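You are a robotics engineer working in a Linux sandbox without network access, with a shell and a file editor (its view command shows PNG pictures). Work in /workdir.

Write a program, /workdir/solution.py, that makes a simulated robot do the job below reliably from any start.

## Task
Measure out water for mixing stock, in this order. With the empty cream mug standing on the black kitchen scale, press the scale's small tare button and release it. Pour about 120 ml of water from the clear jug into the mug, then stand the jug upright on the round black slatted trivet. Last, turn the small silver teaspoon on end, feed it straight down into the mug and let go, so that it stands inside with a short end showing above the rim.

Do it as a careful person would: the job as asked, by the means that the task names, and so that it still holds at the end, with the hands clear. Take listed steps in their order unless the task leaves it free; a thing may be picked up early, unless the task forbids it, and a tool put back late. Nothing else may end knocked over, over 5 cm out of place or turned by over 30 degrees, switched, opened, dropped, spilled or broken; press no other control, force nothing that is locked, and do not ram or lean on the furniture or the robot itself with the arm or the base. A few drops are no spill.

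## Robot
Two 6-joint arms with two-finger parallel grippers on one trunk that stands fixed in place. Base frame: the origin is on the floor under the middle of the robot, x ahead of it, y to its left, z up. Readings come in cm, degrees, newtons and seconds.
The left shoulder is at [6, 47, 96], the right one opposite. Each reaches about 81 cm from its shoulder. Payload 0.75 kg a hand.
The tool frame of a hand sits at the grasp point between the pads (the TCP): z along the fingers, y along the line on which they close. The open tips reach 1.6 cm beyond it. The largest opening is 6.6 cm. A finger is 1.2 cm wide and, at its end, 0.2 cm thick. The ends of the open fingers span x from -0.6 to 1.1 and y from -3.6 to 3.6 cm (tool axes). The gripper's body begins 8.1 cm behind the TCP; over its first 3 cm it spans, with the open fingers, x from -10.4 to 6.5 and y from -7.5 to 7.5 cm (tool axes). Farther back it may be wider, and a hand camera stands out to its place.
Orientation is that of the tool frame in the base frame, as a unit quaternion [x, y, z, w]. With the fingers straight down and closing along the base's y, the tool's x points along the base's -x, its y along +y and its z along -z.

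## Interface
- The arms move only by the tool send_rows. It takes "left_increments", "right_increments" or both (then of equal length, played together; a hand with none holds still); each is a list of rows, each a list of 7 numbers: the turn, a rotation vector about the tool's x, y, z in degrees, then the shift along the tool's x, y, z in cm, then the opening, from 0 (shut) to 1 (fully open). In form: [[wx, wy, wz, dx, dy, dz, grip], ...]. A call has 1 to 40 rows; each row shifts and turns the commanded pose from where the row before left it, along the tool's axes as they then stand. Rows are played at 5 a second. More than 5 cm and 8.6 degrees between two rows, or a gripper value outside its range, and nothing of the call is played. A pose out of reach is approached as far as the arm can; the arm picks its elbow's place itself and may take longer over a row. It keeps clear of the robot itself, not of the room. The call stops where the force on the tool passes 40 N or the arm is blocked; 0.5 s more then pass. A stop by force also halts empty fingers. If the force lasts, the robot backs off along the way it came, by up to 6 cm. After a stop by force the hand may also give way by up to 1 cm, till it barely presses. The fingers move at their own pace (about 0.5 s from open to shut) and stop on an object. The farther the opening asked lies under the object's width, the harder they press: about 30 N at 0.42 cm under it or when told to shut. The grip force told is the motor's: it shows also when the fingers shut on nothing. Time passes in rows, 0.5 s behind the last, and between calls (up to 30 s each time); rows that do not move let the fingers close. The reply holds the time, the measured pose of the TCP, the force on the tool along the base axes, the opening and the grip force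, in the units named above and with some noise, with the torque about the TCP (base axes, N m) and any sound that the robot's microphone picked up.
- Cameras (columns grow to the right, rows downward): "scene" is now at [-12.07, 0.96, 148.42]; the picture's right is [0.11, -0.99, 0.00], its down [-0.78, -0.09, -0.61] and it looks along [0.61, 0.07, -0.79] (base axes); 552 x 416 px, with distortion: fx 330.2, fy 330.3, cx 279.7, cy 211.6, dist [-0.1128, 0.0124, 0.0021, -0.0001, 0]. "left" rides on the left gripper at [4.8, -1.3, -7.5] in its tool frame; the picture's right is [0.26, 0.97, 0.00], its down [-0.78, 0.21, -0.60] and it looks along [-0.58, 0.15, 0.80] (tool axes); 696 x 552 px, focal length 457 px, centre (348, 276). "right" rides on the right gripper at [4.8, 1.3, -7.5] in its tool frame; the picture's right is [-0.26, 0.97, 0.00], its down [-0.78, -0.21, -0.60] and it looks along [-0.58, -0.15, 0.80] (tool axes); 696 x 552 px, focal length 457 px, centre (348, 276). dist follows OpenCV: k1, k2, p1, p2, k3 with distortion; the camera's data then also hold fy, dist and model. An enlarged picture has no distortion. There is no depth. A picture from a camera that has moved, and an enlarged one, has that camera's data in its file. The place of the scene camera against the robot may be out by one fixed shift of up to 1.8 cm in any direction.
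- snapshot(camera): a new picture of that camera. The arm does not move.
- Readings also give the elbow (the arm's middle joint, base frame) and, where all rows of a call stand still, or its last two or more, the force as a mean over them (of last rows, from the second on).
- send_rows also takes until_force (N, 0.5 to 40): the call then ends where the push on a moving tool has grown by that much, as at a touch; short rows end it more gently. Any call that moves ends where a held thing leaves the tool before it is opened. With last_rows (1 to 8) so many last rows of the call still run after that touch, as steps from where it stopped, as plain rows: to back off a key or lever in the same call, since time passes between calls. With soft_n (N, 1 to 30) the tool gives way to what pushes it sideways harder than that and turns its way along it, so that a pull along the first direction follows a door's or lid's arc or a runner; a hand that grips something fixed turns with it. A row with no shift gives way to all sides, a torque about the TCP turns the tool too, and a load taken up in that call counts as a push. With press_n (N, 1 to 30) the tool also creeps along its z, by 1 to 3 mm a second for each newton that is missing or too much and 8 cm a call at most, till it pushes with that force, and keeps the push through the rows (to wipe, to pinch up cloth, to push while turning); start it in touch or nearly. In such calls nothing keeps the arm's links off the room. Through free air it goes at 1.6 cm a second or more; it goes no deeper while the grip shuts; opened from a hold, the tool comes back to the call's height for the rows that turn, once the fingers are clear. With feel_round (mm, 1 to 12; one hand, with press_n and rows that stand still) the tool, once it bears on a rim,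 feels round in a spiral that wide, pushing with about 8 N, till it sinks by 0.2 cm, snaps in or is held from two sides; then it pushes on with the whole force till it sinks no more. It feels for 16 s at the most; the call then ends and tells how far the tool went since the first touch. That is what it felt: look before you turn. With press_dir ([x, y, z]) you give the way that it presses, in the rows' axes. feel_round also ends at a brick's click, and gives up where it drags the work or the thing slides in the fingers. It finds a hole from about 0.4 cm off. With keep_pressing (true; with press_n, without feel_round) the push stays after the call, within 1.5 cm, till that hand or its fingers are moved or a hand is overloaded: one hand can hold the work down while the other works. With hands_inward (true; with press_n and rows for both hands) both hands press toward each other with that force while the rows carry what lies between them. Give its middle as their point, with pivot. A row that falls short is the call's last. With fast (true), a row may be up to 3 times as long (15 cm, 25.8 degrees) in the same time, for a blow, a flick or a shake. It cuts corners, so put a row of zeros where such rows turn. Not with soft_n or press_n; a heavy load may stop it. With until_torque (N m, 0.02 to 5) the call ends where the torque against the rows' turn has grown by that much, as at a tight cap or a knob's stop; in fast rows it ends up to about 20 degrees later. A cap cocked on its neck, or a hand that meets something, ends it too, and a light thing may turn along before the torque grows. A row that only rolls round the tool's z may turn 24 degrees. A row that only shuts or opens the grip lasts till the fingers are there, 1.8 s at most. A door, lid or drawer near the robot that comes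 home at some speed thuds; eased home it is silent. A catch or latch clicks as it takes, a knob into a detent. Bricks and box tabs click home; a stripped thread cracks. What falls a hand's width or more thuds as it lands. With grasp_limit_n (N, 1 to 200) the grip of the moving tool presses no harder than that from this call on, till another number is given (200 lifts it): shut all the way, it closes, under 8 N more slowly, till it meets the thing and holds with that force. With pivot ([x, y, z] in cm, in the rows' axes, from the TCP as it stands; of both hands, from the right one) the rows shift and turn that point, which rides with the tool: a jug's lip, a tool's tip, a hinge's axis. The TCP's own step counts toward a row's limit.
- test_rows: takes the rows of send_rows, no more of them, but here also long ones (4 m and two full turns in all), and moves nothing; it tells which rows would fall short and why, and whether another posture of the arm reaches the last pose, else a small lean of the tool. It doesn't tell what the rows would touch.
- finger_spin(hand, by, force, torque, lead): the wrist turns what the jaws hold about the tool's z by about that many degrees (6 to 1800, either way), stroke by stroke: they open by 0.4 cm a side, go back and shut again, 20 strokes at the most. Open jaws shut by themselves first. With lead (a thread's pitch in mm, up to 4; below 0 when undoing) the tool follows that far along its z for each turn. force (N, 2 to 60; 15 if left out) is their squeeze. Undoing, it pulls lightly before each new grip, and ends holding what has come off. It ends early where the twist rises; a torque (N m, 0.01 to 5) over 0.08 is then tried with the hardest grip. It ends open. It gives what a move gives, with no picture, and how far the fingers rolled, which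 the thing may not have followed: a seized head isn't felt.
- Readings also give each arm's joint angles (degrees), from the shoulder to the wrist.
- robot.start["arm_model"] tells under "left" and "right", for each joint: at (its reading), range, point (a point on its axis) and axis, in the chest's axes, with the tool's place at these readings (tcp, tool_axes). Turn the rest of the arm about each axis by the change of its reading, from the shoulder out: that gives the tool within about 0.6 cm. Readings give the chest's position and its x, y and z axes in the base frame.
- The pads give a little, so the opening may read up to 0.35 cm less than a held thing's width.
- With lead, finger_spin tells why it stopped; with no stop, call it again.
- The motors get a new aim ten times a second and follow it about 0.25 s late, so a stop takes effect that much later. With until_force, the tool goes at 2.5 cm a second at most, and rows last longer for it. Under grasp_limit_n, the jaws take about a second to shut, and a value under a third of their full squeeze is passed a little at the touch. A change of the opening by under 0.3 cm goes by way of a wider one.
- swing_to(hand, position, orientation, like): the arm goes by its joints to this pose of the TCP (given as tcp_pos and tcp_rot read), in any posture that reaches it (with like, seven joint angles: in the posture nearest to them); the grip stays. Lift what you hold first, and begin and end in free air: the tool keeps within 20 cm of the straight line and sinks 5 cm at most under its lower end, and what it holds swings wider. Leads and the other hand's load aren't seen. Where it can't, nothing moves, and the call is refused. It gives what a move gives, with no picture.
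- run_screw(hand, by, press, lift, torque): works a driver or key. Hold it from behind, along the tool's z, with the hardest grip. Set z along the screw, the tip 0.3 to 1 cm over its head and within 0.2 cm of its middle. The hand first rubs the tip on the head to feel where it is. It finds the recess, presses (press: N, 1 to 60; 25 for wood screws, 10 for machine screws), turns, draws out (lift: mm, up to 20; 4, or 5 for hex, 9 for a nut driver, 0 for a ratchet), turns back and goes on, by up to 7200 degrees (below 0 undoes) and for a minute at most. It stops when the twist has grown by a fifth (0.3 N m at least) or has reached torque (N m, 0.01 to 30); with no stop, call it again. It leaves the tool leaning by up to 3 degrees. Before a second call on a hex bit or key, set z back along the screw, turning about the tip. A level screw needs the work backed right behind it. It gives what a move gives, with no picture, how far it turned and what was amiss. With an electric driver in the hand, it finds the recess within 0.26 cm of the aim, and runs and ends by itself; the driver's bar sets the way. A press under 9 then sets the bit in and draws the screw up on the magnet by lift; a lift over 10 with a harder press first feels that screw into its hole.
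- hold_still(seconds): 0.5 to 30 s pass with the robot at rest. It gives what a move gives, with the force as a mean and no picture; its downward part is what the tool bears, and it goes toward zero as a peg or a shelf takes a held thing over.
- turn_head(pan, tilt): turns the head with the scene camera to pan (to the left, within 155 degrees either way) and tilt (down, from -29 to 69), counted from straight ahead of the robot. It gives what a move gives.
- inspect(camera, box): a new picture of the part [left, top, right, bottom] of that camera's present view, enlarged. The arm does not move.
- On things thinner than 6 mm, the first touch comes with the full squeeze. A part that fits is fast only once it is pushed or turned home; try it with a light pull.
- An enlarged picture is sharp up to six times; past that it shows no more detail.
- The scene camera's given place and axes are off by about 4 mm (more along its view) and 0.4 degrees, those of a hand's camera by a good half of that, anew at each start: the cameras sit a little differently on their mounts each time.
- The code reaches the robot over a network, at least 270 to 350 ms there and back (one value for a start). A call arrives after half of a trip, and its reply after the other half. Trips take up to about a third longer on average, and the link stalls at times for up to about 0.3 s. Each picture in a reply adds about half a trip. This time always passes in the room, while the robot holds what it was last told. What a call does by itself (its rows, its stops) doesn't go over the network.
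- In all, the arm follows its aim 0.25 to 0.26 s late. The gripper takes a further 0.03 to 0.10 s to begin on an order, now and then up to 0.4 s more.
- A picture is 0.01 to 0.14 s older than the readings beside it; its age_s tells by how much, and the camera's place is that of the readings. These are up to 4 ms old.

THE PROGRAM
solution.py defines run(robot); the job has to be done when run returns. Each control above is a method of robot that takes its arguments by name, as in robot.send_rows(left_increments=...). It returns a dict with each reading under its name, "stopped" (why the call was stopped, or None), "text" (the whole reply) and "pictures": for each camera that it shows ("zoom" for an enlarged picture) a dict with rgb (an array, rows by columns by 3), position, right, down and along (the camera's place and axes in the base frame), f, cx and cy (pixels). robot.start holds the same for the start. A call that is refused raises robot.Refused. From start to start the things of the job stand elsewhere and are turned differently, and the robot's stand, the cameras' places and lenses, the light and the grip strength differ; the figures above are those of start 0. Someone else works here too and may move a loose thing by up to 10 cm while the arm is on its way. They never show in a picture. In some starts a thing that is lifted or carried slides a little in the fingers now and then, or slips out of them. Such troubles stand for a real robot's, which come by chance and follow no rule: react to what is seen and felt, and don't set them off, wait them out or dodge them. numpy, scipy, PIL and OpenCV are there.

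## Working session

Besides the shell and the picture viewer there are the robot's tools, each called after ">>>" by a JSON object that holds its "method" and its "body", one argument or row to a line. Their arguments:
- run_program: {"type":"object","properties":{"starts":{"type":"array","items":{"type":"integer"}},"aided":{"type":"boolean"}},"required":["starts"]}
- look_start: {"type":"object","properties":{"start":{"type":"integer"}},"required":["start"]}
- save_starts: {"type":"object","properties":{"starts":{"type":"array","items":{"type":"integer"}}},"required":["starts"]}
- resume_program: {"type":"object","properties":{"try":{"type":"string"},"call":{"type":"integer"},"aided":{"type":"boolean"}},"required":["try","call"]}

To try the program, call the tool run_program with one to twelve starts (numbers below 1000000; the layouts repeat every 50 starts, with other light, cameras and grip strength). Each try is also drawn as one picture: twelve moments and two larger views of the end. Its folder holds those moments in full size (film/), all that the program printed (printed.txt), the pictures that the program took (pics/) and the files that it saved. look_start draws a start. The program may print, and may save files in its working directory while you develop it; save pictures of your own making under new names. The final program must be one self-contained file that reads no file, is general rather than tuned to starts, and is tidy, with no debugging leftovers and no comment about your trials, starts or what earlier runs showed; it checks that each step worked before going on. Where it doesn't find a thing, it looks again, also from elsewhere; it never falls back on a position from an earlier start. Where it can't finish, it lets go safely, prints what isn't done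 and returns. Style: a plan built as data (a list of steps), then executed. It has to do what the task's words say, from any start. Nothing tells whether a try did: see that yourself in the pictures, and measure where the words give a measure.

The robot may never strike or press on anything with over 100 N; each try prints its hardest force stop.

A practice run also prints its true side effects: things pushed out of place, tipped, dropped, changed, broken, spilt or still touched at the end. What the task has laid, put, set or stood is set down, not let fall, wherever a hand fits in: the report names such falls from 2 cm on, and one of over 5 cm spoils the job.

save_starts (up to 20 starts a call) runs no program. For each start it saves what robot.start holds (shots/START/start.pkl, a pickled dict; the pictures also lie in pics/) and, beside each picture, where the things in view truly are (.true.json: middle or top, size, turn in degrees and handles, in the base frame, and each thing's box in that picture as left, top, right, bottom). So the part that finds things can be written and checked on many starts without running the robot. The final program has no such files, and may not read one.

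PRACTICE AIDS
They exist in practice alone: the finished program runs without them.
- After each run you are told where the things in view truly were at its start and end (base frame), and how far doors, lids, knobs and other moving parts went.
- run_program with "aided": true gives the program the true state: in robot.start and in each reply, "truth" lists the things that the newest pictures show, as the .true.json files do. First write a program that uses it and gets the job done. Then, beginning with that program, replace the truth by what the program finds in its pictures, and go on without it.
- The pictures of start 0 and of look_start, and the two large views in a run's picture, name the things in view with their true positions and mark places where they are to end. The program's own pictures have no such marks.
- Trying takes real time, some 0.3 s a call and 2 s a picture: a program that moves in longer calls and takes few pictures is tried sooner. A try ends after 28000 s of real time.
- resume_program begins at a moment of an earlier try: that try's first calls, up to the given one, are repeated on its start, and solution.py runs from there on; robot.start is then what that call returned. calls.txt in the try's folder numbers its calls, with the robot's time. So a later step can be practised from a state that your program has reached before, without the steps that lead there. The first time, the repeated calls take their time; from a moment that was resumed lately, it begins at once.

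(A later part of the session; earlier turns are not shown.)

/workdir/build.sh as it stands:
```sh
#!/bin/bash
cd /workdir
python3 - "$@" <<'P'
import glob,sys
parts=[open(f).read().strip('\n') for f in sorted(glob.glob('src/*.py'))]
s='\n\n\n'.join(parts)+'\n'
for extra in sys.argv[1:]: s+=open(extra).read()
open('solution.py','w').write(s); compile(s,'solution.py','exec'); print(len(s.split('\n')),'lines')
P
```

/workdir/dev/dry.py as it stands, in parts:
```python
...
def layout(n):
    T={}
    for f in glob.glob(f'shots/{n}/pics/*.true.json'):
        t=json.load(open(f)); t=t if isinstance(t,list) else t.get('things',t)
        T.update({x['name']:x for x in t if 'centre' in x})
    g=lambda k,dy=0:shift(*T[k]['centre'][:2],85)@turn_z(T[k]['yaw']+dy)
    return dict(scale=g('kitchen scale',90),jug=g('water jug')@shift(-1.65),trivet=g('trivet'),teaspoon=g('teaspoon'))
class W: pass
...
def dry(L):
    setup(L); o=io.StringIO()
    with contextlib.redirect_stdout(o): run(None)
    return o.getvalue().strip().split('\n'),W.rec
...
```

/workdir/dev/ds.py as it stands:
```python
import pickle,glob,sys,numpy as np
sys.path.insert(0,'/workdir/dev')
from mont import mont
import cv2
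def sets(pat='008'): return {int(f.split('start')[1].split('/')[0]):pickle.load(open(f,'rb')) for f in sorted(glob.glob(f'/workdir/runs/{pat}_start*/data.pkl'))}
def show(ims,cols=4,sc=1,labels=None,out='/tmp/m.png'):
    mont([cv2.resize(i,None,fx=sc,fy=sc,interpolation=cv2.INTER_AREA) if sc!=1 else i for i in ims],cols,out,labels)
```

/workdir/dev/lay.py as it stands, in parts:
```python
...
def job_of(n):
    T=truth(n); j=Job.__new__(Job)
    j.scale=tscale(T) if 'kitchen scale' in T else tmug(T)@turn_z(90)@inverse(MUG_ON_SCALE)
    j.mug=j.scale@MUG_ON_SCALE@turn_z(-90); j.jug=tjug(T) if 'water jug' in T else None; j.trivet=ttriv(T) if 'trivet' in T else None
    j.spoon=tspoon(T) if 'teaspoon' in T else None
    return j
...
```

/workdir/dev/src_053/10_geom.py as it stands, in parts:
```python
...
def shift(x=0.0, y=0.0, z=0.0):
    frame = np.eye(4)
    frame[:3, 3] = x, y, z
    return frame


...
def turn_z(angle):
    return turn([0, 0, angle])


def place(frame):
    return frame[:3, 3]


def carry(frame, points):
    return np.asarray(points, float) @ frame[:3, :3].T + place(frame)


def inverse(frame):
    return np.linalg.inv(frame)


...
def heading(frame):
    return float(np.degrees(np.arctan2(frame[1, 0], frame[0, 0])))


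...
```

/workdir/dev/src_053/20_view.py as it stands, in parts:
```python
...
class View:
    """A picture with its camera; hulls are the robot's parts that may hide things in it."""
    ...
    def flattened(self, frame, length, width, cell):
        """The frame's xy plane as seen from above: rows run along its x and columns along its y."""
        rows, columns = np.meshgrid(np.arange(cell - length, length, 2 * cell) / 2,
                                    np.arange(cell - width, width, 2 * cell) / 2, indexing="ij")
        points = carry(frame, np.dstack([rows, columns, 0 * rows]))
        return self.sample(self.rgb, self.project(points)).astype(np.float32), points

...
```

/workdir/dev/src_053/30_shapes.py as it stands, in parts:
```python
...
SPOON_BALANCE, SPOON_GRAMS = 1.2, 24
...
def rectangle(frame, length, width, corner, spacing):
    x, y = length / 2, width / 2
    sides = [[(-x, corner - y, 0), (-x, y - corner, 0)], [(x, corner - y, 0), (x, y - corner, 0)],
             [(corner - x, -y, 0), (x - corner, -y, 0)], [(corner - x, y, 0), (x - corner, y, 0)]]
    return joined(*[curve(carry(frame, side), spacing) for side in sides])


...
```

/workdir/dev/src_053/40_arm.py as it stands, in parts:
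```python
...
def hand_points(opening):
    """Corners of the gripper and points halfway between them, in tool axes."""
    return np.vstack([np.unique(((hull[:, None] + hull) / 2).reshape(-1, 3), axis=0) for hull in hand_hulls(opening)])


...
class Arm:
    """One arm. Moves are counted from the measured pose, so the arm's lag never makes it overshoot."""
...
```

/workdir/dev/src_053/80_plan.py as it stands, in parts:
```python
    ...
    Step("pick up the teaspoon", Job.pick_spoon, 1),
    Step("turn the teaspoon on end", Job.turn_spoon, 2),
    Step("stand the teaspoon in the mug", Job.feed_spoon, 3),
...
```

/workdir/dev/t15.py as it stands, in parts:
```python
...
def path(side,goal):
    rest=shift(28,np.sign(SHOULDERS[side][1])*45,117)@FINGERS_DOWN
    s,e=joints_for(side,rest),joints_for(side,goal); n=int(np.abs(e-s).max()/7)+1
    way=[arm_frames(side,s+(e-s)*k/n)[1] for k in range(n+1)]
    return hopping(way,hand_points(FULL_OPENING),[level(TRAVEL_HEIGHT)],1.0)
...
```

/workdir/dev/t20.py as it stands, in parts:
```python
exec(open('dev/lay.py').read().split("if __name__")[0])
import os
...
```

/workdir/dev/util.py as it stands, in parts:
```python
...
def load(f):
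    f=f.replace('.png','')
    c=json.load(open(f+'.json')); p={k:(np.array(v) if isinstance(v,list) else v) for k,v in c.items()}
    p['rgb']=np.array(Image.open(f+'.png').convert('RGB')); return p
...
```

View /tmp/m.png

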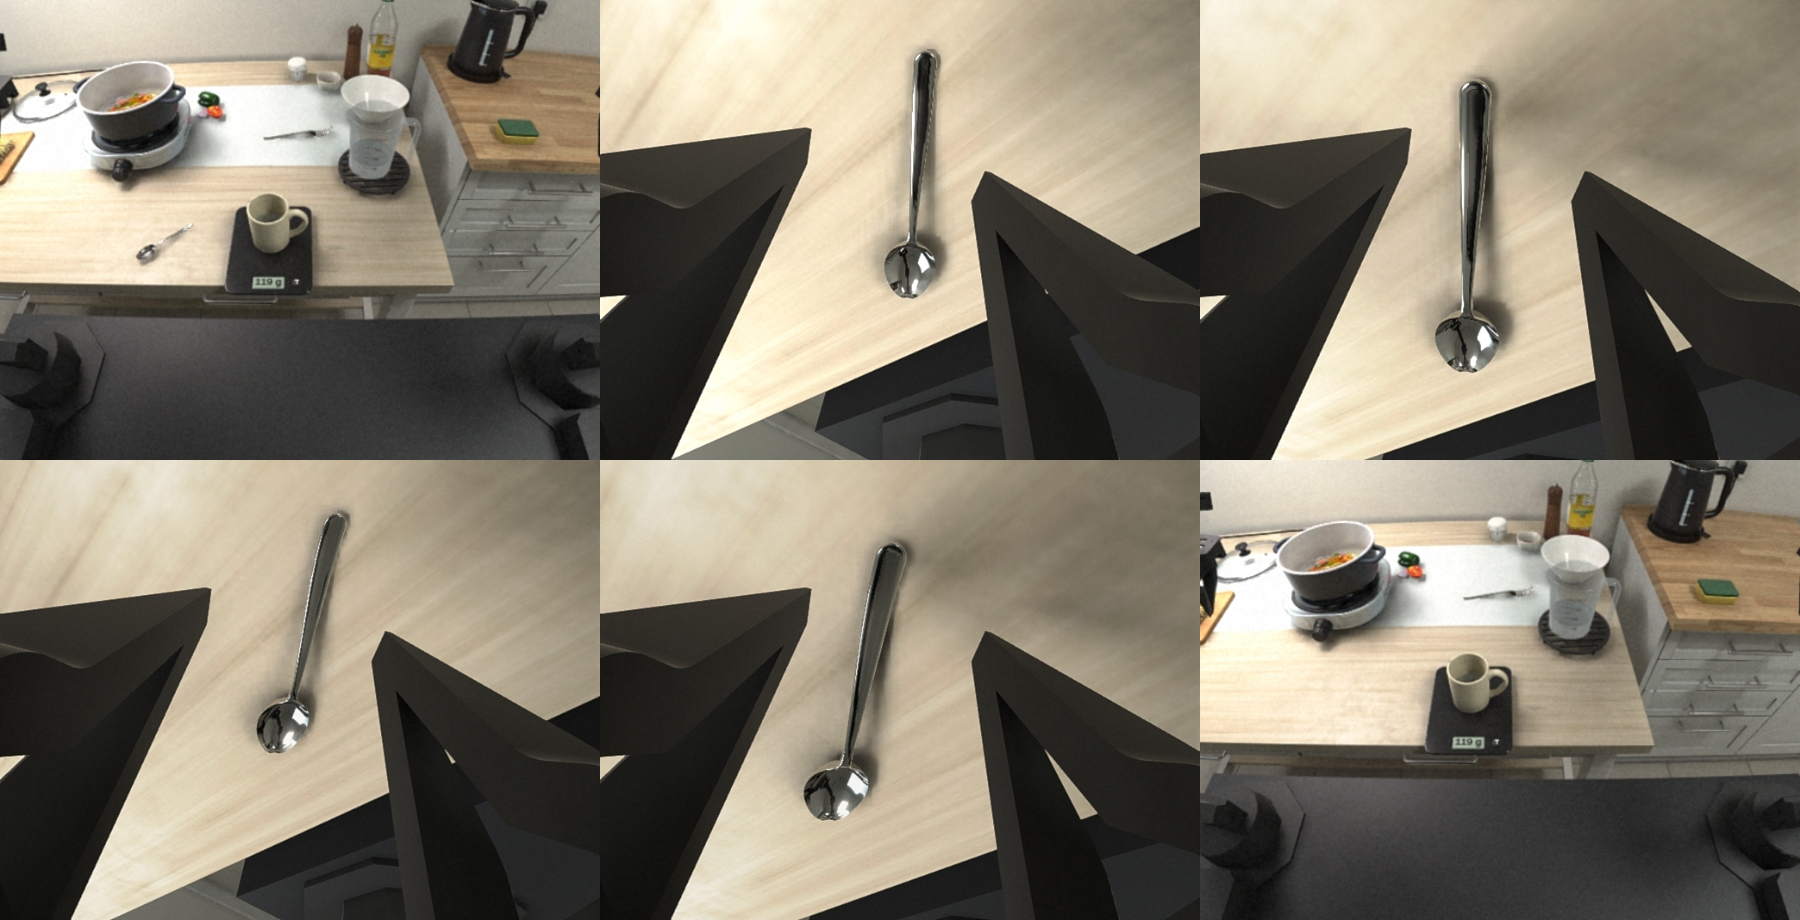

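```bash
cd /workdir && cat dev/L.py; cat dev/dry.py; ls shots/0 shots/0/pics
```

```text
import glob,sys
sys.path.insert(0,'/workdir/dev')
for _f in sorted(glob.glob('/workdir/src/*.py')): exec(open(_f).read())
from ds import sets,show
import time,pickle,json
np.set_printoptions(precision=2, suppress=True, linewidth=170)
def draw(view,outline,frame,col=(255,0,0),im=None):
    im=view.rgb.copy() if im is None else im
    p,t=outline(carry(inverse(frame),view.eye))
    for u in view.project(carry(frame,p)): cv2.circle(im,(int(round(u[0]*8)),int(round(u[1]*8))),7,col,-1,cv2.LINE_AA,3)
    return im
def tjug(T): j=T['water jug']; return shift(*j['centre'][:2],j['foot_top_z'][0])@turn_z(j['yaw'])@shift(-1.65)
def tscale(T): return shift(*T['kitchen scale']['centre'][:2],85)
def tmug(T): m=T['mug']; return shift(*m['centre'][:2],86.8)@turn_z(m['yaw'])@shift(-1.85)
def ttriv(T): return shift(*T['trivet']['centre'][:2],85)
def tspoon(T): m=T['teaspoon']; return shift(*m['centre'][:2],85)@turn_z(m['yaw'])
class FakeCell:
    def __init__(s,readings): s.readings=readings
def mkview(e,cam='scene'):
    c=FakeCell(e['readings']); A={k:Arm(c,k) for k in('left','right')}
    if cam=='scene': return View(e['pic'],A['left'].hulls()+A['right'].hulls())
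    a=A[cam]; return View(e['pic'],[carry(a.tool,h) for h in finger_hulls(a.width)])
def masked(v): return (v.rgb*(0.6+0.4*v.open_part[...,None])+np.array([100,0,0])*(1-v.open_part[...,None])*0.9).clip(0,255).astype(np.uint8)
def fview(f):
    v=View.__new__(View); v.__dict__.update(f['view']); v.rgb=cv2.imdecode(f['jpg'],1); v.fields={}; return v
"""kinematic dry run of the whole plan with perfect perception"""
import glob,json,sys,io,contextlib,numpy as np
exec('\n'.join(open(f).read() for f in sorted(glob.glob('src/*.py'))))
np.set_printoptions(precision=1,suppress=True,linewidth=200)
def layout(n):
    T={}
    for f in glob.glob(f'shots/{n}/pics/*.true.json'):
        t=json.load(open(f)); t=t if isinstance(t,list) else t.get('things',t)
        T.update({x['name']:x for x in t if 'centre' in x})
    g=lambda k,dy=0:shift(*T[k]['centre'][:2],85)@turn_z(T[k]['yaw']+dy)
    return dict(scale=g('kitchen scale',90),jug=g('water jug')@shift(-1.65),trivet=g('trivet'),teaspoon=g('teaspoon'))
class W: pass
def setup(L):
    W.t=dict(L); W.t['mug']=L['scale']@MUG_ON_SCALE@turn_z(-90); W.held={}; W.g=0; W.rec={}; W.step=''; W.inmug=False
def rec(key,v):
    k=(W.step,key); W.rec[k]=min(W.rec.get(k,99),v)
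def cyl():
    m,j=W.t['mug'],W.t['jug']
    return dict(mug=[(carry(m,[r,0,0]),q,place(m)[2]+t) for r,q,t in[(0,3.9,9.5),(5,1.4,8.6),(6.4,1.4,7.9)]],
                jug=[(place(j),6,place(j)[2]+14.5),(carry(j,[8,0,0]),2.3,place(j)[2]+14)])
def ainit(s,cell,side):
    s.cell,s.side=cell,side; s._t=shift(28,np.sign(SHOULDERS[side][1])*45,117)@FINGERS_DOWN; s._j=joints_for(side,s._t); s._w=s.opening=6.6
Arm.__init__=ainit
Arm.tool=property(lambda s:s._t); Arm.joints=property(lambda s:s._j); Arm.width=property(lambda s:s._w)
def play(s,way,**o):
    if s.opening<0.1 and s.side not in W.held and 'grasp_limit_n' in o:
        k='jug' if s.side=='right' else 'teaspoon'
        W.held[s.side]=(k,inverse(s._t)@W.t[k]); s._w=0.8 if k=='teaspoon' else 2 if s._t[2,2]<-0.9 else 0.5
    elif s.opening>0.1 or s.side not in W.held:
        s._w=s.opening
        if W.held.pop(s.side,None) and W.step.startswith('stand the tea'): W.inmug=True
    pts=hand_points(s._w)
    for f in way:
        j=joints_for(s.side,f,s._j)
        reach=UPPER_ARM+FOREARM-np.linalg.norm(carry(f,[0,0,-HAND])-SHOULDERS[s.side])
        lim=min((j-JOINT_LOW).min(),(JOINT_HIGH-j).min())
        rec('reach',reach); rec('limit',lim); rec('jump',-np.abs(j-s._j).max())
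        if reach<-0.5 or lim<-1: return None
        s._t,s._j=f,j
        if s.side in W.held: k,r=W.held[s.side]; W.t[k]=f@r
        c=cyl(); P=carry(f,pts)
        el=place(arm_frames(s.side,j)[0]); wr=carry(f,[0,0,-HAND]); link=el+np.linspace(0,1,12)[:,None]*(wr-el)
        rec('mug',min(clearance(P,c['mug']),clearance(link,c['mug'])-3.5))
        if s.side=='left' or W.step.startswith('tare'): rec('jug',min(clearance(P,c['jug']),clearance(link,c['jug'])-3.5))
        rec('table',min(P[(P-place(f))@f[:3,2]<-3][:,2].min(),link[:,2].min()-3.5)-85)
        if W.held.get('right'):
            S=carry(W.t['jug'],JUG_SKIN); rec('jug-mug',clearance(S,c['mug']))
            W.g=max(W.g,int((lean(W.t['jug'])-55)*14))
Arm.play=play
Arm.unfold=lambda s,g:(rec('unfold',-1),setattr(s,'_t',g),setattr(s,'_j',joints_for(s.side,g)))
def cinit(s,robot): s.left,s.right=Arm(s,'left'),Arm(s,'right'); s.eye_too_high=0
Cell.__init__=cinit; Cell.call=lambda s,*a,**k:None; Cell.zoom=lambda *a:None
find=lambda cell,thing,*l:W.t[thing.name].copy()
confirm=lambda cell,thing,g:W.t[thing.name].copy()
sight=lambda cell,arm,o,g,p,d:g
find_lost_spoon=lambda *a:W.t["teaspoon"].copy()
def weigh(s):
    if W.inmug: return W.g+24
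    if 'left' in W.held:
        tip=carry(W.t['teaspoon'],SPOON_TIP)
        if tip[2]<place(W.t['mug'])[2]+0.8 and np.linalg.norm(tip[:2]-place(W.t['mug'])[:2])<3: return W.g+200
    return W.g
Job.weigh=weigh; Job.see_jug_in_hand=lambda s:None; Job.see_spoon_in_hand=lambda s,d:W.held.update(left=('teaspoon',s.spoon_in_hand))
_at=attempt
def attempt(job,step):
    W.step=step.title; return _at(job,step)
def dry(L):
    setup(L); o=io.StringIO()
    with contextlib.redirect_stdout(o): run(None)
    return o.getvalue().strip().split('\n'),W.rec
LIM=dict(reach=0.8,limit=5,jump=-25,mug=1.5,jug=1.5,table=1.5,unfold=0); LIM['jug-mug']=1.5
def moved(n,seed):
    L=layout(n); r=np.random.default_rng(seed*100+n)
    if seed==0: return L,''
    s=place(L['scale'])
    for _ in range(1000):
        k=['jug','teaspoon','trivet'][seed%3]; a=r.uniform(0,6.283); d=r.uniform(4,10)
        f=shift(d*np.cos(a),d*np.sin(a))@L[k]@turn_z(r.uniform(-25,25)); M=dict(L); M[k]=f
        p={'jug':np.vstack([carry(f,ring(6,0,FULL_TURN)),carry(f,[[10,0,0]])]),'teaspoon':carry(f,SPOON_SHAPE),'trivet':carry(f,ring(9,0,FULL_TURN))}[k]
        if ((abs(p[:,0]-s[0])<12)&(abs(p[:,1]-s[1])<10.5)).any() or p[:,0].min()<s[0]-17 or p[:,1].min()<s[1]-42: continue
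        if k!='teaspoon' and distance(M['jug'],M['trivet'])<16.5: continue
        if k=='teaspoon' and p[:,0].max()>s[0]+12: continue
        return M,f"{k} to {place(f)[:2]} yaw {heading(f):.0f}"
    return L,'none'
def one(a):
    L,d=moved(*a); out,R=dry(L)
    bad={f"{k[0][:14]}:{k[1]}":round(float(v),1) for k,v in R.items() if v<LIM[k[1]]}
    return a,d,out,bad
if __name__=='__main__':
    from multiprocessing import Pool
    jobs=[(n,s) for s in range(int(sys.argv[1]),int(sys.argv[2])) for n in range(50)]; nb=nf=0
    for a,d,out,bad in Pool().imap(one,jobs):
        fail=not out[-1].startswith('Done'); nf+=fail; nb+=bool(bad)
        if bad or len(out)>1: print(a,d,'FAIL' if fail else '',out[0][:70] if len(out)>1 else '',bad,flush=True)
    print(len(jobs),'runs',nf,'failed',nb,'tight')
shots/0:
pics
start.pkl

shots/0/pics:
000_left.json
000_left.png
000_left.true.json
000_right.json
000_right.png
000_right.true.json
000_scene.json
000_scene.png
000_scene.true.json
```

```bash
cd /workdir && cat > dev/t21.py <<'E'
exec(open('dev/lay.py').read().split("if __name__")[0])
tiles=[]
for n in range(50):
    st=pickle.load(open(f'shots/{n}/start.pkl','rb')); v=View(st['pictures']['scene']); j=job_of(n)
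    im,pts=v.flattened(shift(place(j.scale)[0],place(j.scale)[1]+12,85)@turn_z(180),60,80,0.25)
    im=np.ascontiguousarray(im[:,:].astype(np.uint8))
    for x in (-11,-15,-20): cv2.line(im,(0,int(120-x*4)),(20,int(120-x*4)),(255,0,0),1)
    cv2.putText(im,f"{n} {place(j.scale)[0]:.0f}",(5,20),0,0.6,(255,0,0),2)
    tiles.append(im)
for k in range(2):
    t=tiles[25*k:25*k+25]
    cv2.imwrite(f'/tmp/e{k}.png',np.vstack([np.hstack(t[5*i:5*i+5]) for i in range(5)])[...,::-1])
E
OMP_NUM_THREADS=1 python3 dev/t21.py
```

```text
(no output)
```

View /tmp/e0.png

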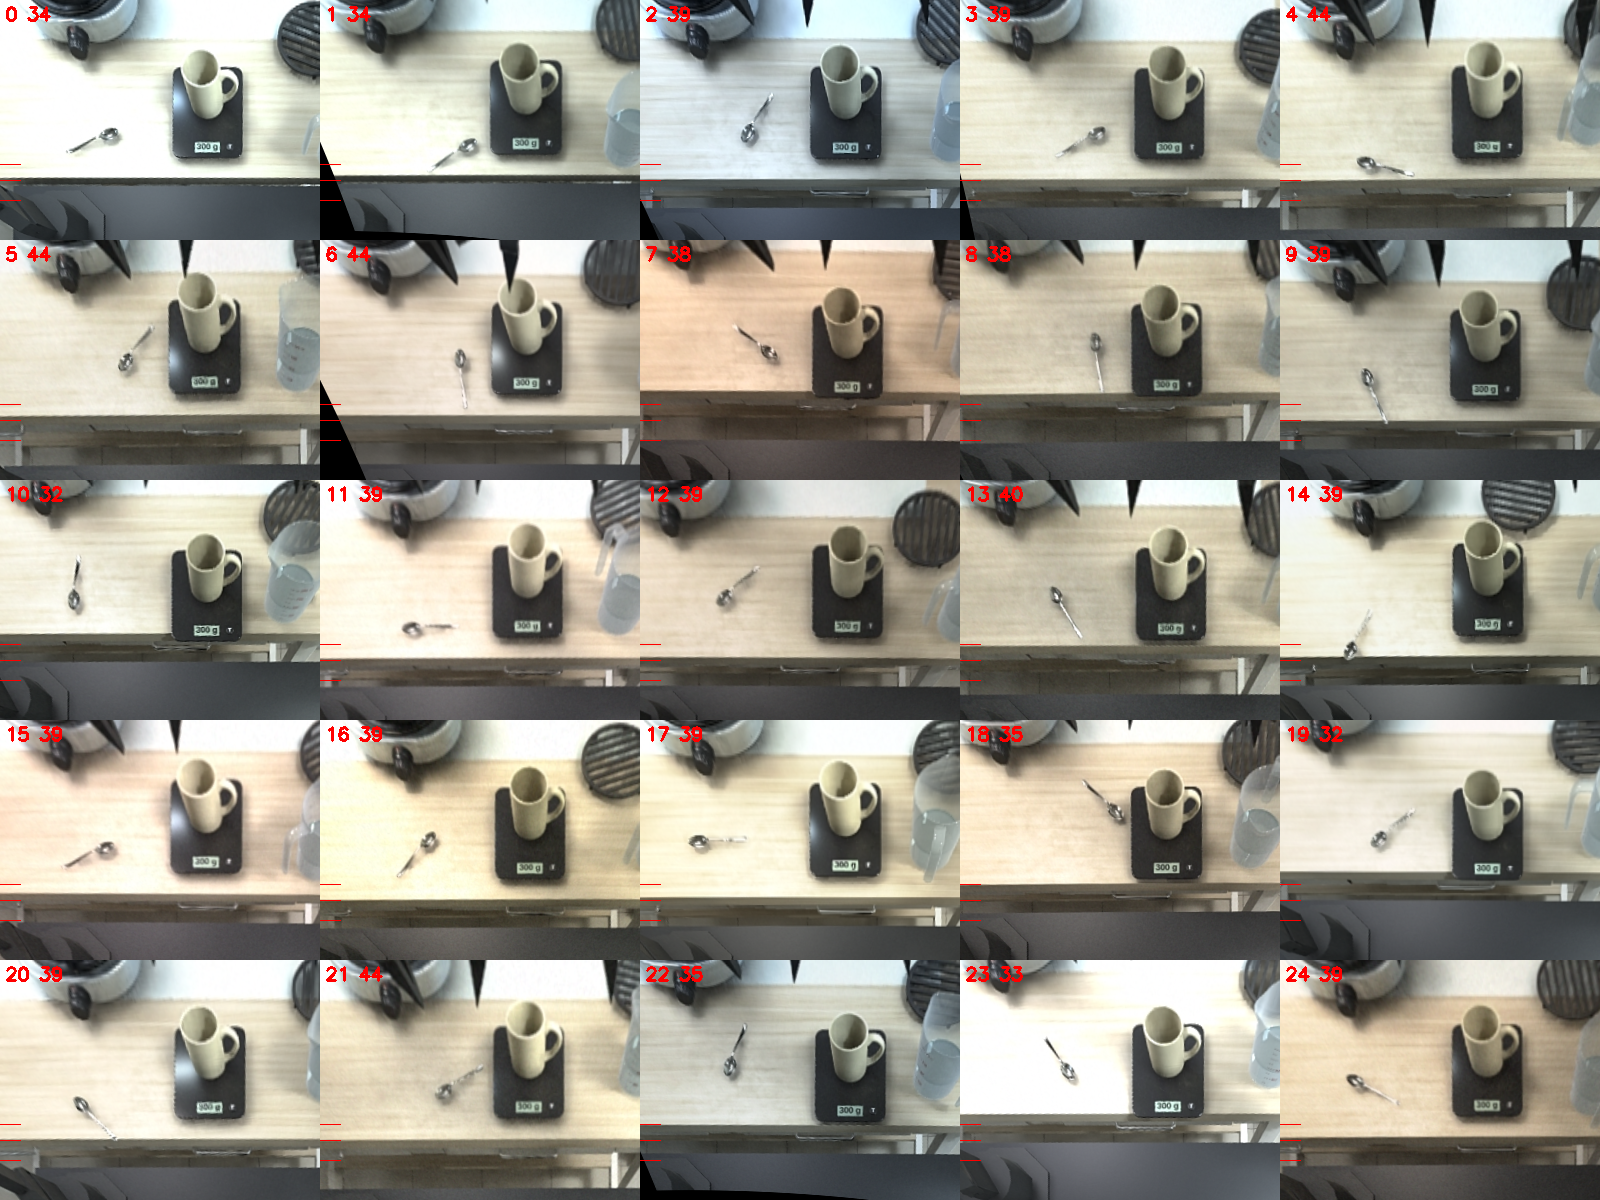

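```bash
cd /workdir && cat > dev/t22.py <<'E'
import sys
src=open('dev/dry.py').read().split("if __name__")[0]; exec(src)
_pl=Arm.play
def pl(s,way,**o):
    r=None
    if not way: return _pl(s,way,**o)
    for f in way:
        r=_pl(s,[f],**o)
        if W.step.startswith(('turn the tea','stand the tea','pick up')) and 'left' in W.held:
            W.path.append(carry(inverse(W.t['scale'])@W.t['teaspoon'],[[-7,0,0],[SPOON_BALANCE,0,0.7],[7,0,1.1]]))
            W.hand.append(carry(inverse(W.t['scale'])@s._t,hand_points(0.8)))
    return r
Arm.play=pl
def go(n):
    W.path=[];W.hand=[]; out,R=dry(layout(n)); return np.array(W.path),np.array(W.hand),out
if __name__=='__main__':
    from multiprocessing import Pool
    tiles=[]
    for n,(P,H,out) in enumerate(Pool().map(go,range(50))):
        im=np.full((200,200,3),255,np.uint8); px=lambda p:(int(170-p[1]*3.5),int(110-p[0]*4))
        cv2.rectangle(im,px((11,8.5)),px((-11,-8.5)),(0,0,0),1)
        for x in (-8,-15,17): cv2.line(im,px((x,60)),px((x,-10)),(0,0,255),1)
        for p in P: cv2.line(im,px(p[0]),px(p[2]),(180,180,180),1)
        for p in P: cv2.circle(im,px(p[1]),2,(255,0,0),-1)
        cv2.putText(im,f"{n} {P[:,1,0].min():.0f} n{len(P)} h{P[:,1,2].max():.0f}",(5,15),0,0.5,(0,0,0),1); tiles.append(im)
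        if len(out)>1: print(n,out)
    cv2.imwrite('/tmp/p.png',np.vstack([np.hstack(tiles[10*i:10*i+10]) for i in range(5)]))
E
time OMP_NUM_THREADS=1 python3 dev/t22.py
```

```text
real	0m28.169s
user	0m50.490s
sys	0m0.129s
```

View /tmp/p.png

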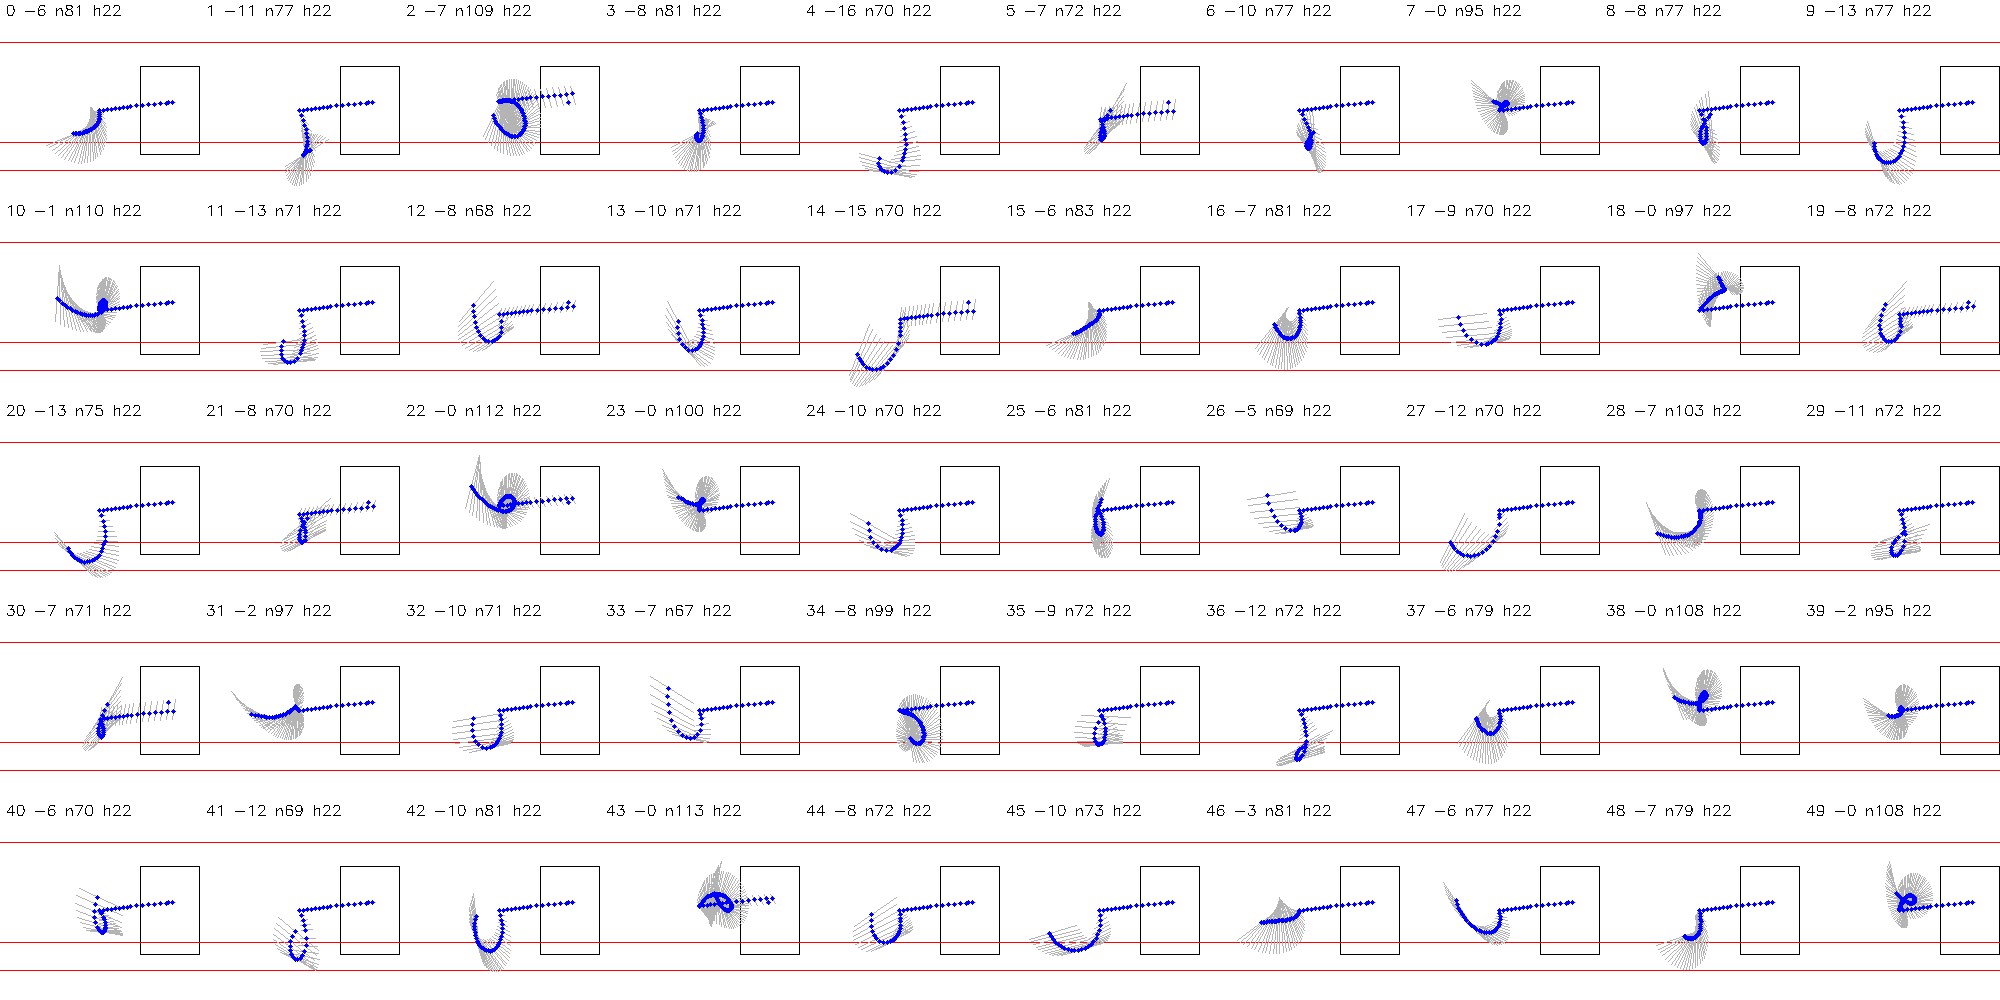

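```bash
cd /workdir && for r in 028 029 032 037 039 044 053; do n=$(ls -d runs/${r}_* 2>/dev/null | wc -l); echo "run $r: $n starts"; grep -H -i "teaspoon" runs/${r}_*/printed.txt 2>/dev/null | grep -v "Not done" | cut -c1-170 | awk -F: '!s[$0]++'; done; ls runs | cut -d_ -f1 | uniq -c | tr '\n' ' '
```

```text
run 028: 1 starts
run 029: 1 starts
run 032: 12 starts
runs/032_start56/printed.txt:Could not turn the teaspoon on end: the left arm did not get there: stopped in row 7 (left hand): the held thing left the tool; the commanded
run 037: 12 starts
runs/037_start158/printed.txt:Could not pick up the teaspoon: the hand's camera does not show the thing where it was.
runs/037_start165/printed.txt:Could not pick up the teaspoon: the left arm did not get there: stopped in row 8 (left hand): the held thing left the tool; the commanded po
run 039: 10 starts
runs/039_start48/printed.txt:Could not pick up the teaspoon: the hand's camera does not show the thing where it was.
run 044: 12 starts
runs/044_start134/printed.txt:Could not pick up the teaspoon: the hand's camera does not show the thing where it was.
runs/044_start134/printed.txt:Could not stand the teaspoon in the mug: the left arm did not get there: stopped in row 5 (left hand): the held thing left the tool; the com
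runs/044_start257/printed.txt:Could not pick up the teaspoon: the hand's camera does not show the thing where it was.
runs/044_start91/printed.txt:Could not pick up the teaspoon: the hand's camera does not show the thing where it was.
run 053: 12 starts
runs/053_start319/printed.txt:Could not pick up the teaspoon: the fingers missed the teaspoon.
runs/053_start319/printed.txt:Could not turn the teaspoon on end: the left arm did not get there: stopped in row 15 (left hand): the held thing left the tool; the command
runs/053_start319/printed.txt:Could not pick up the teaspoon: the hand's camera does not show the thing where it was.
runs/053_start332/printed.txt:Could not pick up the teaspoon: the hand's camera does not show the thing where it was.
runs/053_start343/printed.txt:Could not pick up the teaspoon: the hand's camera does not show the thing where it was.
runs/053_start343/printed.txt:Could not turn the teaspoon on end: the left arm did not get there: stopped in row 13 (left hand): the held thing left the tool; the command
      1 003       1 004       1 005       1 006       1 007      12 008       2 009       2 010       4 011      12 012      12 013      12 014       1 015       1 016       1 017       1 018       1 019       1 020       1 021       1 022       1 023      12 024       1 025       1 026       1 027       1 028       1 029      12 030       1 031      12 032       1 033       1 034       1 035       1 036      12 037       1 038      10 039       1 040       2 042      12 043      12 044       1 045       1 046       1 047       1 048       1 049       1 050       1 051       1 052      12 053 
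```

```bash
cd /workdir && cat > dev/t23.py <<'E'
exec(open('dev/dry.py').read().split("if __name__")[0])
_sp=spoon_pinch
def go(n):
    global spoon_pinch
    calls=[]
    def sp(*a): calls.append(a); return _sp(*a)
    spoon_pinch=sp; dry(layout(n)); return calls[-2]
if __name__=='__main__':
    from multiprocessing import Pool
    for n,c in enumerate(Pool().map(go,range(50))):
        if any(c[1:]): print(n,c,round(heading(layout(n)['teaspoon'])))
E
OMP_NUM_THREADS=1 python3 dev/t23.py; grep -h -A6 "left rows 20 " runs/04[5-9]*/log.txt runs/05[0-2]*/log.txt 2>/dev/null | grep "left rows" | sed -E 's/ q \[[^]]*\]//' | cut -c1-130 | tail -70
```

```text
2 (-5.1, 0, 0, 20) 151
5 (-5.1, 0, 0, -20) 146
12 (-5.1, 0, 0, -10) 136
14 (-5.1, 0, 0, -20) 156
19 (-5.1, 0, 0, -10) 134
21 (-5.1, 0, 0, -10) 127
22 (-5.1, 0, 0, 10) 163
30 (-5.1, 0, 0, -20) 148
43 (-5.1, 0, 0, 10) 166
[245 678.7]   left rows 4 pos [42.33, 26.35, 87.43] F [-0.3, 0.2, -8.9] w 0.82  
[246 679.8]   left rows 1 pos [42.79, 25.9, 86.9] F [13.2, -9.0, -2.7] w 0.82  
[247 684.6]   left rows 20 pos [43.15, 25.68, 86.74] F [4.1, -2.8, 9.1] w 0.82  
[248 686.2]   left rows 3 pos [43.36, 25.56, 86.88] F [3.9, -2.3, 7.6] w 4.37  
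[249 687.7]   left rows 3 pos [42.01, 26.48, 87.15] F [-2.3, 0.9, -7.2] w 4.51  
[250 688.9]   left rows 2 pos [42.62, 26.17, 88.36] F [0.7, -0.7, -8.5] w 4.51  
[252 691.1]   left rows 2 pos [43.42, 25.55, 88.53] F [-6.2, 3.8, 0.1] w 2.81  
[253 692.3]   left rows 2 pos [43.49, 25.43, 87.51] F [-1.9, 2.2, 5.3] w 2.81  
[255 698.1]   left rows 20 pos [43.19, 25.36, 86.74] F [0.5, 0.8, 11.7] w 2.82  
[256 700.2]   left rows 3 pos [43.09, 25.45, 86.72] F [-2.9, 1.5, 9.7] w 0.82  
[257 701.8]   left rows 4 pos [42.71, 25.69, 87.26] F [-0.4, 1.4, -8.1] w 0.82  
[258 702.9]   left rows 1 pos [43.27, 25.21, 86.92] F [12.3, -7.7, -3.3] w 0.82  
[259 707.8]   left rows 20 pos [43.61, 25.02, 86.74] F [5.1, -3.4, 10.9] w 0.82  
[260 709.8]   left rows 3 pos [43.87, 24.92, 86.89] F [7.3, -4.2, 8.1] w 4.39  
[261 711.3]   left rows 3 pos [42.39, 25.96, 86.96] F [-1.4, 0.3, -7.5] w 4.52  
[262 712.5]   left rows 2 pos [43.18, 25.55, 88.46] F [1.3, -1.1, -8.8] w 4.52  
[264 714.6]   left rows 2 pos [43.98, 24.81, 88.81] F [-12.6, 8.4, 1.8] w 2.82  
[265 715.9]   left rows 2 pos [44.1, 24.69, 87.41] F [1.7, -0.9, 7.0] w 2.82  
[267 721.8]   left rows 20 pos [43.73, 24.85, 86.73] F [-0.3, 1.2, 8.6] w 2.84  
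[268 728.1]   left rows 3 pos [43.52, 25.06, 86.69] F [-10.0, 5.7, 10.9] w 1.89  
[269 729.5]   left rows 3 pos [43.59, 25.01, 86.69] F [-3.6, 3.2, 10.0] w 0.82  
[270 731.1]   left rows 4 pos [43.22, 25.21, 87.21] F [-1.6, 1.2, -8.0] w 0.82  
[271 732.2]   left rows 1 pos [43.96, 24.67, 87.06] F [12.3, -6.6, -1.8] w 0.82  
[272 737.1]   left rows 20 pos [44.23, 24.52, 86.73] F [6.1, -1.7, 10.3] w 0.82  
[273 738.7]   left rows 3 pos [44.48, 24.4, 86.87] F [8.1, -3.2, 8.5] w 4.35  
[274 740.2]   left rows 3 pos [43.1, 25.19, 87.23] F [-3.6, 2.7, -6.0] w 4.52  
[275 741.4]   left rows 2 pos [43.51, 24.86, 88.14] F [2.1, -0.8, -8.2] w 4.52  
[277 743.6]   left rows 2 pos [44.52, 24.44, 88.69] F [-11.4, 5.5, 0.7] w 2.82  
[278 744.8]   left rows 2 pos [44.53, 24.43, 87.39] F [-14.0, 7.7, 0.8] w 2.82  
[280 750.7]   left rows 20 pos [44.69, 24.35, 86.7] F [1.8, -0.6, 9.8] w 2.84  
[281 751.7]   left rows 1 pos [44.69, 24.35, 86.71] F [3.4, -1.7, 7.4] w 2.84  
[282 753.4]   left rows 3 pos [44.57, 24.48, 86.7] F [0.3, 1.3, 8.1] w 0.82  
[283 755.0]   left rows 4 pos [44.18, 24.69, 87.3] F [0.0, 1.8, -8.4] w 0.82  
[284 756.1]   left rows 1 pos [44.62, 24.34, 87.15] F [14.1, -8.6, -3.0] w 0.82  
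[285 760.9]   left rows 20 pos [44.89, 24.1, 86.73] F [4.7, -2.9, 9.9] w 0.82  
[286 762.6]   left rows 3 pos [45.13, 23.95, 86.81] F [7.9, -5.7, 7.8] w 4.37  
[287 764.0]   left rows 3 pos [43.66, 24.82, 87.27] F [-1.5, 1.6, -6.3] w 4.52  
[288 765.2]   left rows 2 pos [44.22, 24.53, 88.3] F [5.3, -3.1, -7.1] w 4.52  
[290 767.9]   left rows 2 pos [45.15, 23.91, 88.98] F [-12.4, 7.3, 1.1] w 2.82  
[291 769.2]   left rows 2 pos [45.06, 23.81, 87.15] F [-12.3, 7.0, 2.3] w 2.82  
[292 774.0]   left rows 20 pos [45.32, 23.69, 86.71] F [-3.5, 2.8, 9.8] w 2.87  
[293 775.7]   left rows 3 pos [45.3, 23.73, 86.71] F [-0.3, 1.0, 10.1] w 0.78  
[294 777.3]   left rows 4 pos [44.84, 23.99, 87.19] F [-2.3, 2.0, -7.6] w 0.78  
[295 778.4]   left rows 1 pos [45.17, 23.77, 86.95] F [15.5, -8.1, -2.4] w 0.78  
[296 783.2]   left rows 20 pos [45.55, 23.58, 86.72] F [6.4, -2.3, 10.0] w 0.78  
[297 784.9]   left rows 3 pos [45.71, 23.5, 86.77] F [6.5, -3.2, 6.5] w 4.35  
[298 786.3]   left rows 3 pos [44.21, 24.25, 87.0] F [0.8, 0.2, -8.1] w 4.49  
[299 787.8]   left rows 3 pos [44.73, 23.95, 88.82] F [3.2, -1.8, -6.6] w 4.49  
[301 790.2]   left rows 3 pos [45.85, 23.29, 88.98] F [-6.9, 4.1, 2.5] w 2.79  
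[302 791.6]   left rows 3 pos [45.72, 23.21, 87.17] F [-7.7, 6.0, 2.4] w 2.79  
[304 797.5]   left rows 20 pos [45.54, 23.28, 86.73] F [-0.1, 0.8, 8.4] w 2.81  
[305 804.2]   left rows 3 pos [45.44, 23.37, 86.69] F [3.7, -1.7, 12.0] w 2.04  
[306 805.7]   left rows 3 pos [45.47, 23.35, 86.7] F [2.8, -1.9, 11.2] w 0.78  
[307 807.5]   left rows 4 pos [45.07, 23.56, 87.34] F [-2.8, 2.1, -6.8] w 0.78  
[308 808.5]   left rows 1 pos [45.79, 23.2, 87.17] F [11.3, -5.8, -0.3] w 0.78  
[309 813.4]   left rows 20 pos [46.04, 23.06, 86.73] F [3.6, -0.9, 9.1] w 0.78  
[310 815.0]   left rows 3 pos [46.16, 23.12, 86.81] F [1.6, 0.6, 7.6] w 4.39  
[311 816.5]   left rows 3 pos [45.01, 23.7, 87.11] F [-3.2, 2.2, -6.0] w 4.49  
[312 817.8]   left rows 2 pos [45.23, 23.45, 88.05] F [1.3, 0.6, -8.4] w 4.49  
[314 819.9]   left rows 2 pos [46.46, 22.74, 89.07] F [-13.6, 6.7, 1.7] w 2.79  
[315 821.4]   left rows 3 pos [46.7, 22.76, 87.25] F [0.8, -2.0, 5.2] w 2.79  
[317 827.2]   left rows 20 pos [46.44, 22.95, 86.7] F [0.9, -0.9, 9.5] w 2.79  
[318 828.3]   left rows 1 pos [46.43, 22.95, 86.7] F [-1.4, -1.2, 8.5] w 2.79  
[319 829.9]   left rows 3 pos [46.42, 22.97, 86.7] F [-4.2, 1.8, 5.4] w 0.78  
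[320 831.6]   left rows 4 pos [45.97, 23.29, 87.33] F [-2.8, 2.7, -6.5] w 0.85  
[321 832.6]   left rows 1 pos [46.69, 22.87, 87.13] F [12.1, -6.7, 0.5] w 0.78  
[322 837.4]   left rows 20 pos [46.97, 22.64, 86.72] F [2.0, 0.3, 9.9] w 0.78  
[323 839.1]   left rows 3 pos [47.16, 22.64, 86.83] F [5.9, -2.6, 8.7] w 4.33  
[324 841.5]   left rows 8 pos [46.38, 23.04, 95.7] F [1.9, -0.9, -8.5] w 4.49  
[325 846.0]   left rows 18 pos [27.82, 45.4, 117.53] F [11.0, -2.7, 8.3] w 4.49  
```

```bash
cd /workdir && cat > dev/exp5.py <<'E'

def run(robot):
    print(robot.start['text'][:900])
    print([t for t in robot.start.get('truth') or [] if t['name']=='teaspoon'])
    r=robot.snapshot(camera='left')
    print([t for t in r.get('truth') or [] if t['name']=='teaspoon'])
E
./build.sh dev/exp5.py
```

```text
1381 lines
```

>>> {"method": "resume_program", "body": {
  "try": "053_start319",
  "call": 177,
  "aided": true
}}

```text
start 319: the program ran to its end; ended at 261 s after 1 calls; force stops 0; side effects: none; picture: runs/054_start319/film.png
truly, at the start (base frame, cm): kitchen scale tare button middle [23.6, 1.5, 86.9], slid to -0.0 (shut 0.0, open 0.2); water jug middle [32.4, -19.3, 92.2], turned 87.0 degrees; mug middle [34.0, 5.2, 91.5], turned -90.0 degrees; trivet middle [56.2, -17.2, 85.9], turned 94.0 degrees; teaspoon middle [34.5, 30.2, 85.7], turned 134.0 degrees; kitchen scale middle [32.2, 7.0, 85.9], turned -90.0 degrees
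truly, at the end (base frame, cm): kitchen scale tare button middle [23.6, 1.5, 86.9], slid to -0.0 (shut 0.0, open 0.2); water jug middle [56.5, -17.4, 94.0], turned -95.0 degrees; mug middle [34.0, 5.2, 91.5], turned -90.0 degrees; trivet middle [56.2, -17.2, 85.9], turned 94.0 degrees; teaspoon middle [35.9, 31.1, 85.7], turned 121.0 degrees; kitchen scale middle [32.2, 7.0, 85.9], turned -90.0 degrees; packet drawer middle [47.6, 14.5, 73.7], slid to 0.0 (shut 0.0, open 33.0); heat knob middle [53.0, 45.8, 88.2], turned to -0.0 degrees (shut 0.0, open -250.0); hot plate middle [68.6, 45.8, 88.7], turned -90.0 degrees; cooking pot middle [70.0, 45.0, 97.3], turned -105.0 degrees; fork middle [70.7, 2.0, 86.1], turned -82.0 degrees; shrimp middle [74.3, 48.4, 93.4], turned -87.0 degrees; tomato half middle [80.6, 26.6, 86.1]; red onion wedge middle [80.8, 30.7, 86.0], turned 148.0 degrees; sponge middle [64.0, -55.0, 92.6]
truly, parts that move: kitchen scale tare button slides from 0 (shut) to 2 (open) mm: -0 at the start, -0 to 2 on the way, -0 at the end; heat knob turns from 0 (shut) to -250 (open) degrees: -0 at the start, -0 to -0 on the way, -0 at the end; packet drawer slides from 0 (shut) to 330 (open) mm: 0 at the start, 0 to 0 on the way, 0 at the end
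time_s: 260.6
left_tcp_pos: [37.41, 26.37, 86.88]
left_tcp_rot: [0.897, -0.442, -0.003, 0.013]
left_ft_force: [-2.8, 2.0, -0.8]
left_mean force: [-2.92, 0.75, 7.27]
left_moment: [-0.15, -0.06, 0.04]
left_width: 0.0
left_grip_force: 26.0
left_joint angles: [32.4, 13.6, 0.0, 110.7, 1.9, 55.7, 158.9]
left_elbow: [16.78, 40.1, 123.8]
right_tcp_pos: [27.56, -45.53, 117.06]
right_tcp_rot: [0.001, 1.0, 0.01, 0.002]
right_ft_force: [-1.6, -0.9, -3.2]
right_mean force: [2.51, 0.16, 0.32]
right_moment: [0.07, -0.35, 0.0]
right_width: 2.96
right_grip_force: 0.1
right_joint angles: [2.9, -23.2, 0.0, 91.5, 1.2, 111.5, 3.4]
right_elbow: [-0.31, -47.3, 125.92]
left joints allow a turn about the tool's z of: [330.0, -10.0]
chest position: [0.0, 0.0, 96.0]
chest axes: [[1.0, 0.0, 0.0], [0.0, 1.0, 0.0], [0.0, 0.0, 1.0]]
head pan, tilt: [-0.1, 51.9]
stopped in row 3 (left hand): the held thing left the too
[{'name': 'teaspoon', 'centre': [35.9, 31.1, 85.7], 'size': [14.0, 2.9, 1.4], 'yaw': 121.0, 'tilt': 13, 'foot_top_z': [84.7, 86.8], 'handles': [[37.0, 29.5, 85.7]]}]
[{'name': 'teaspoon', 'centre': [35.9, 31.1, 85.7], 'size': [14.0, 2.9, 1.4], 'yaw': 121.0, 'tilt': 13, 'foot_top_z': [84.7, 86.8], 'handles': [[37.0, 29.5, 85.7]]}]
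```

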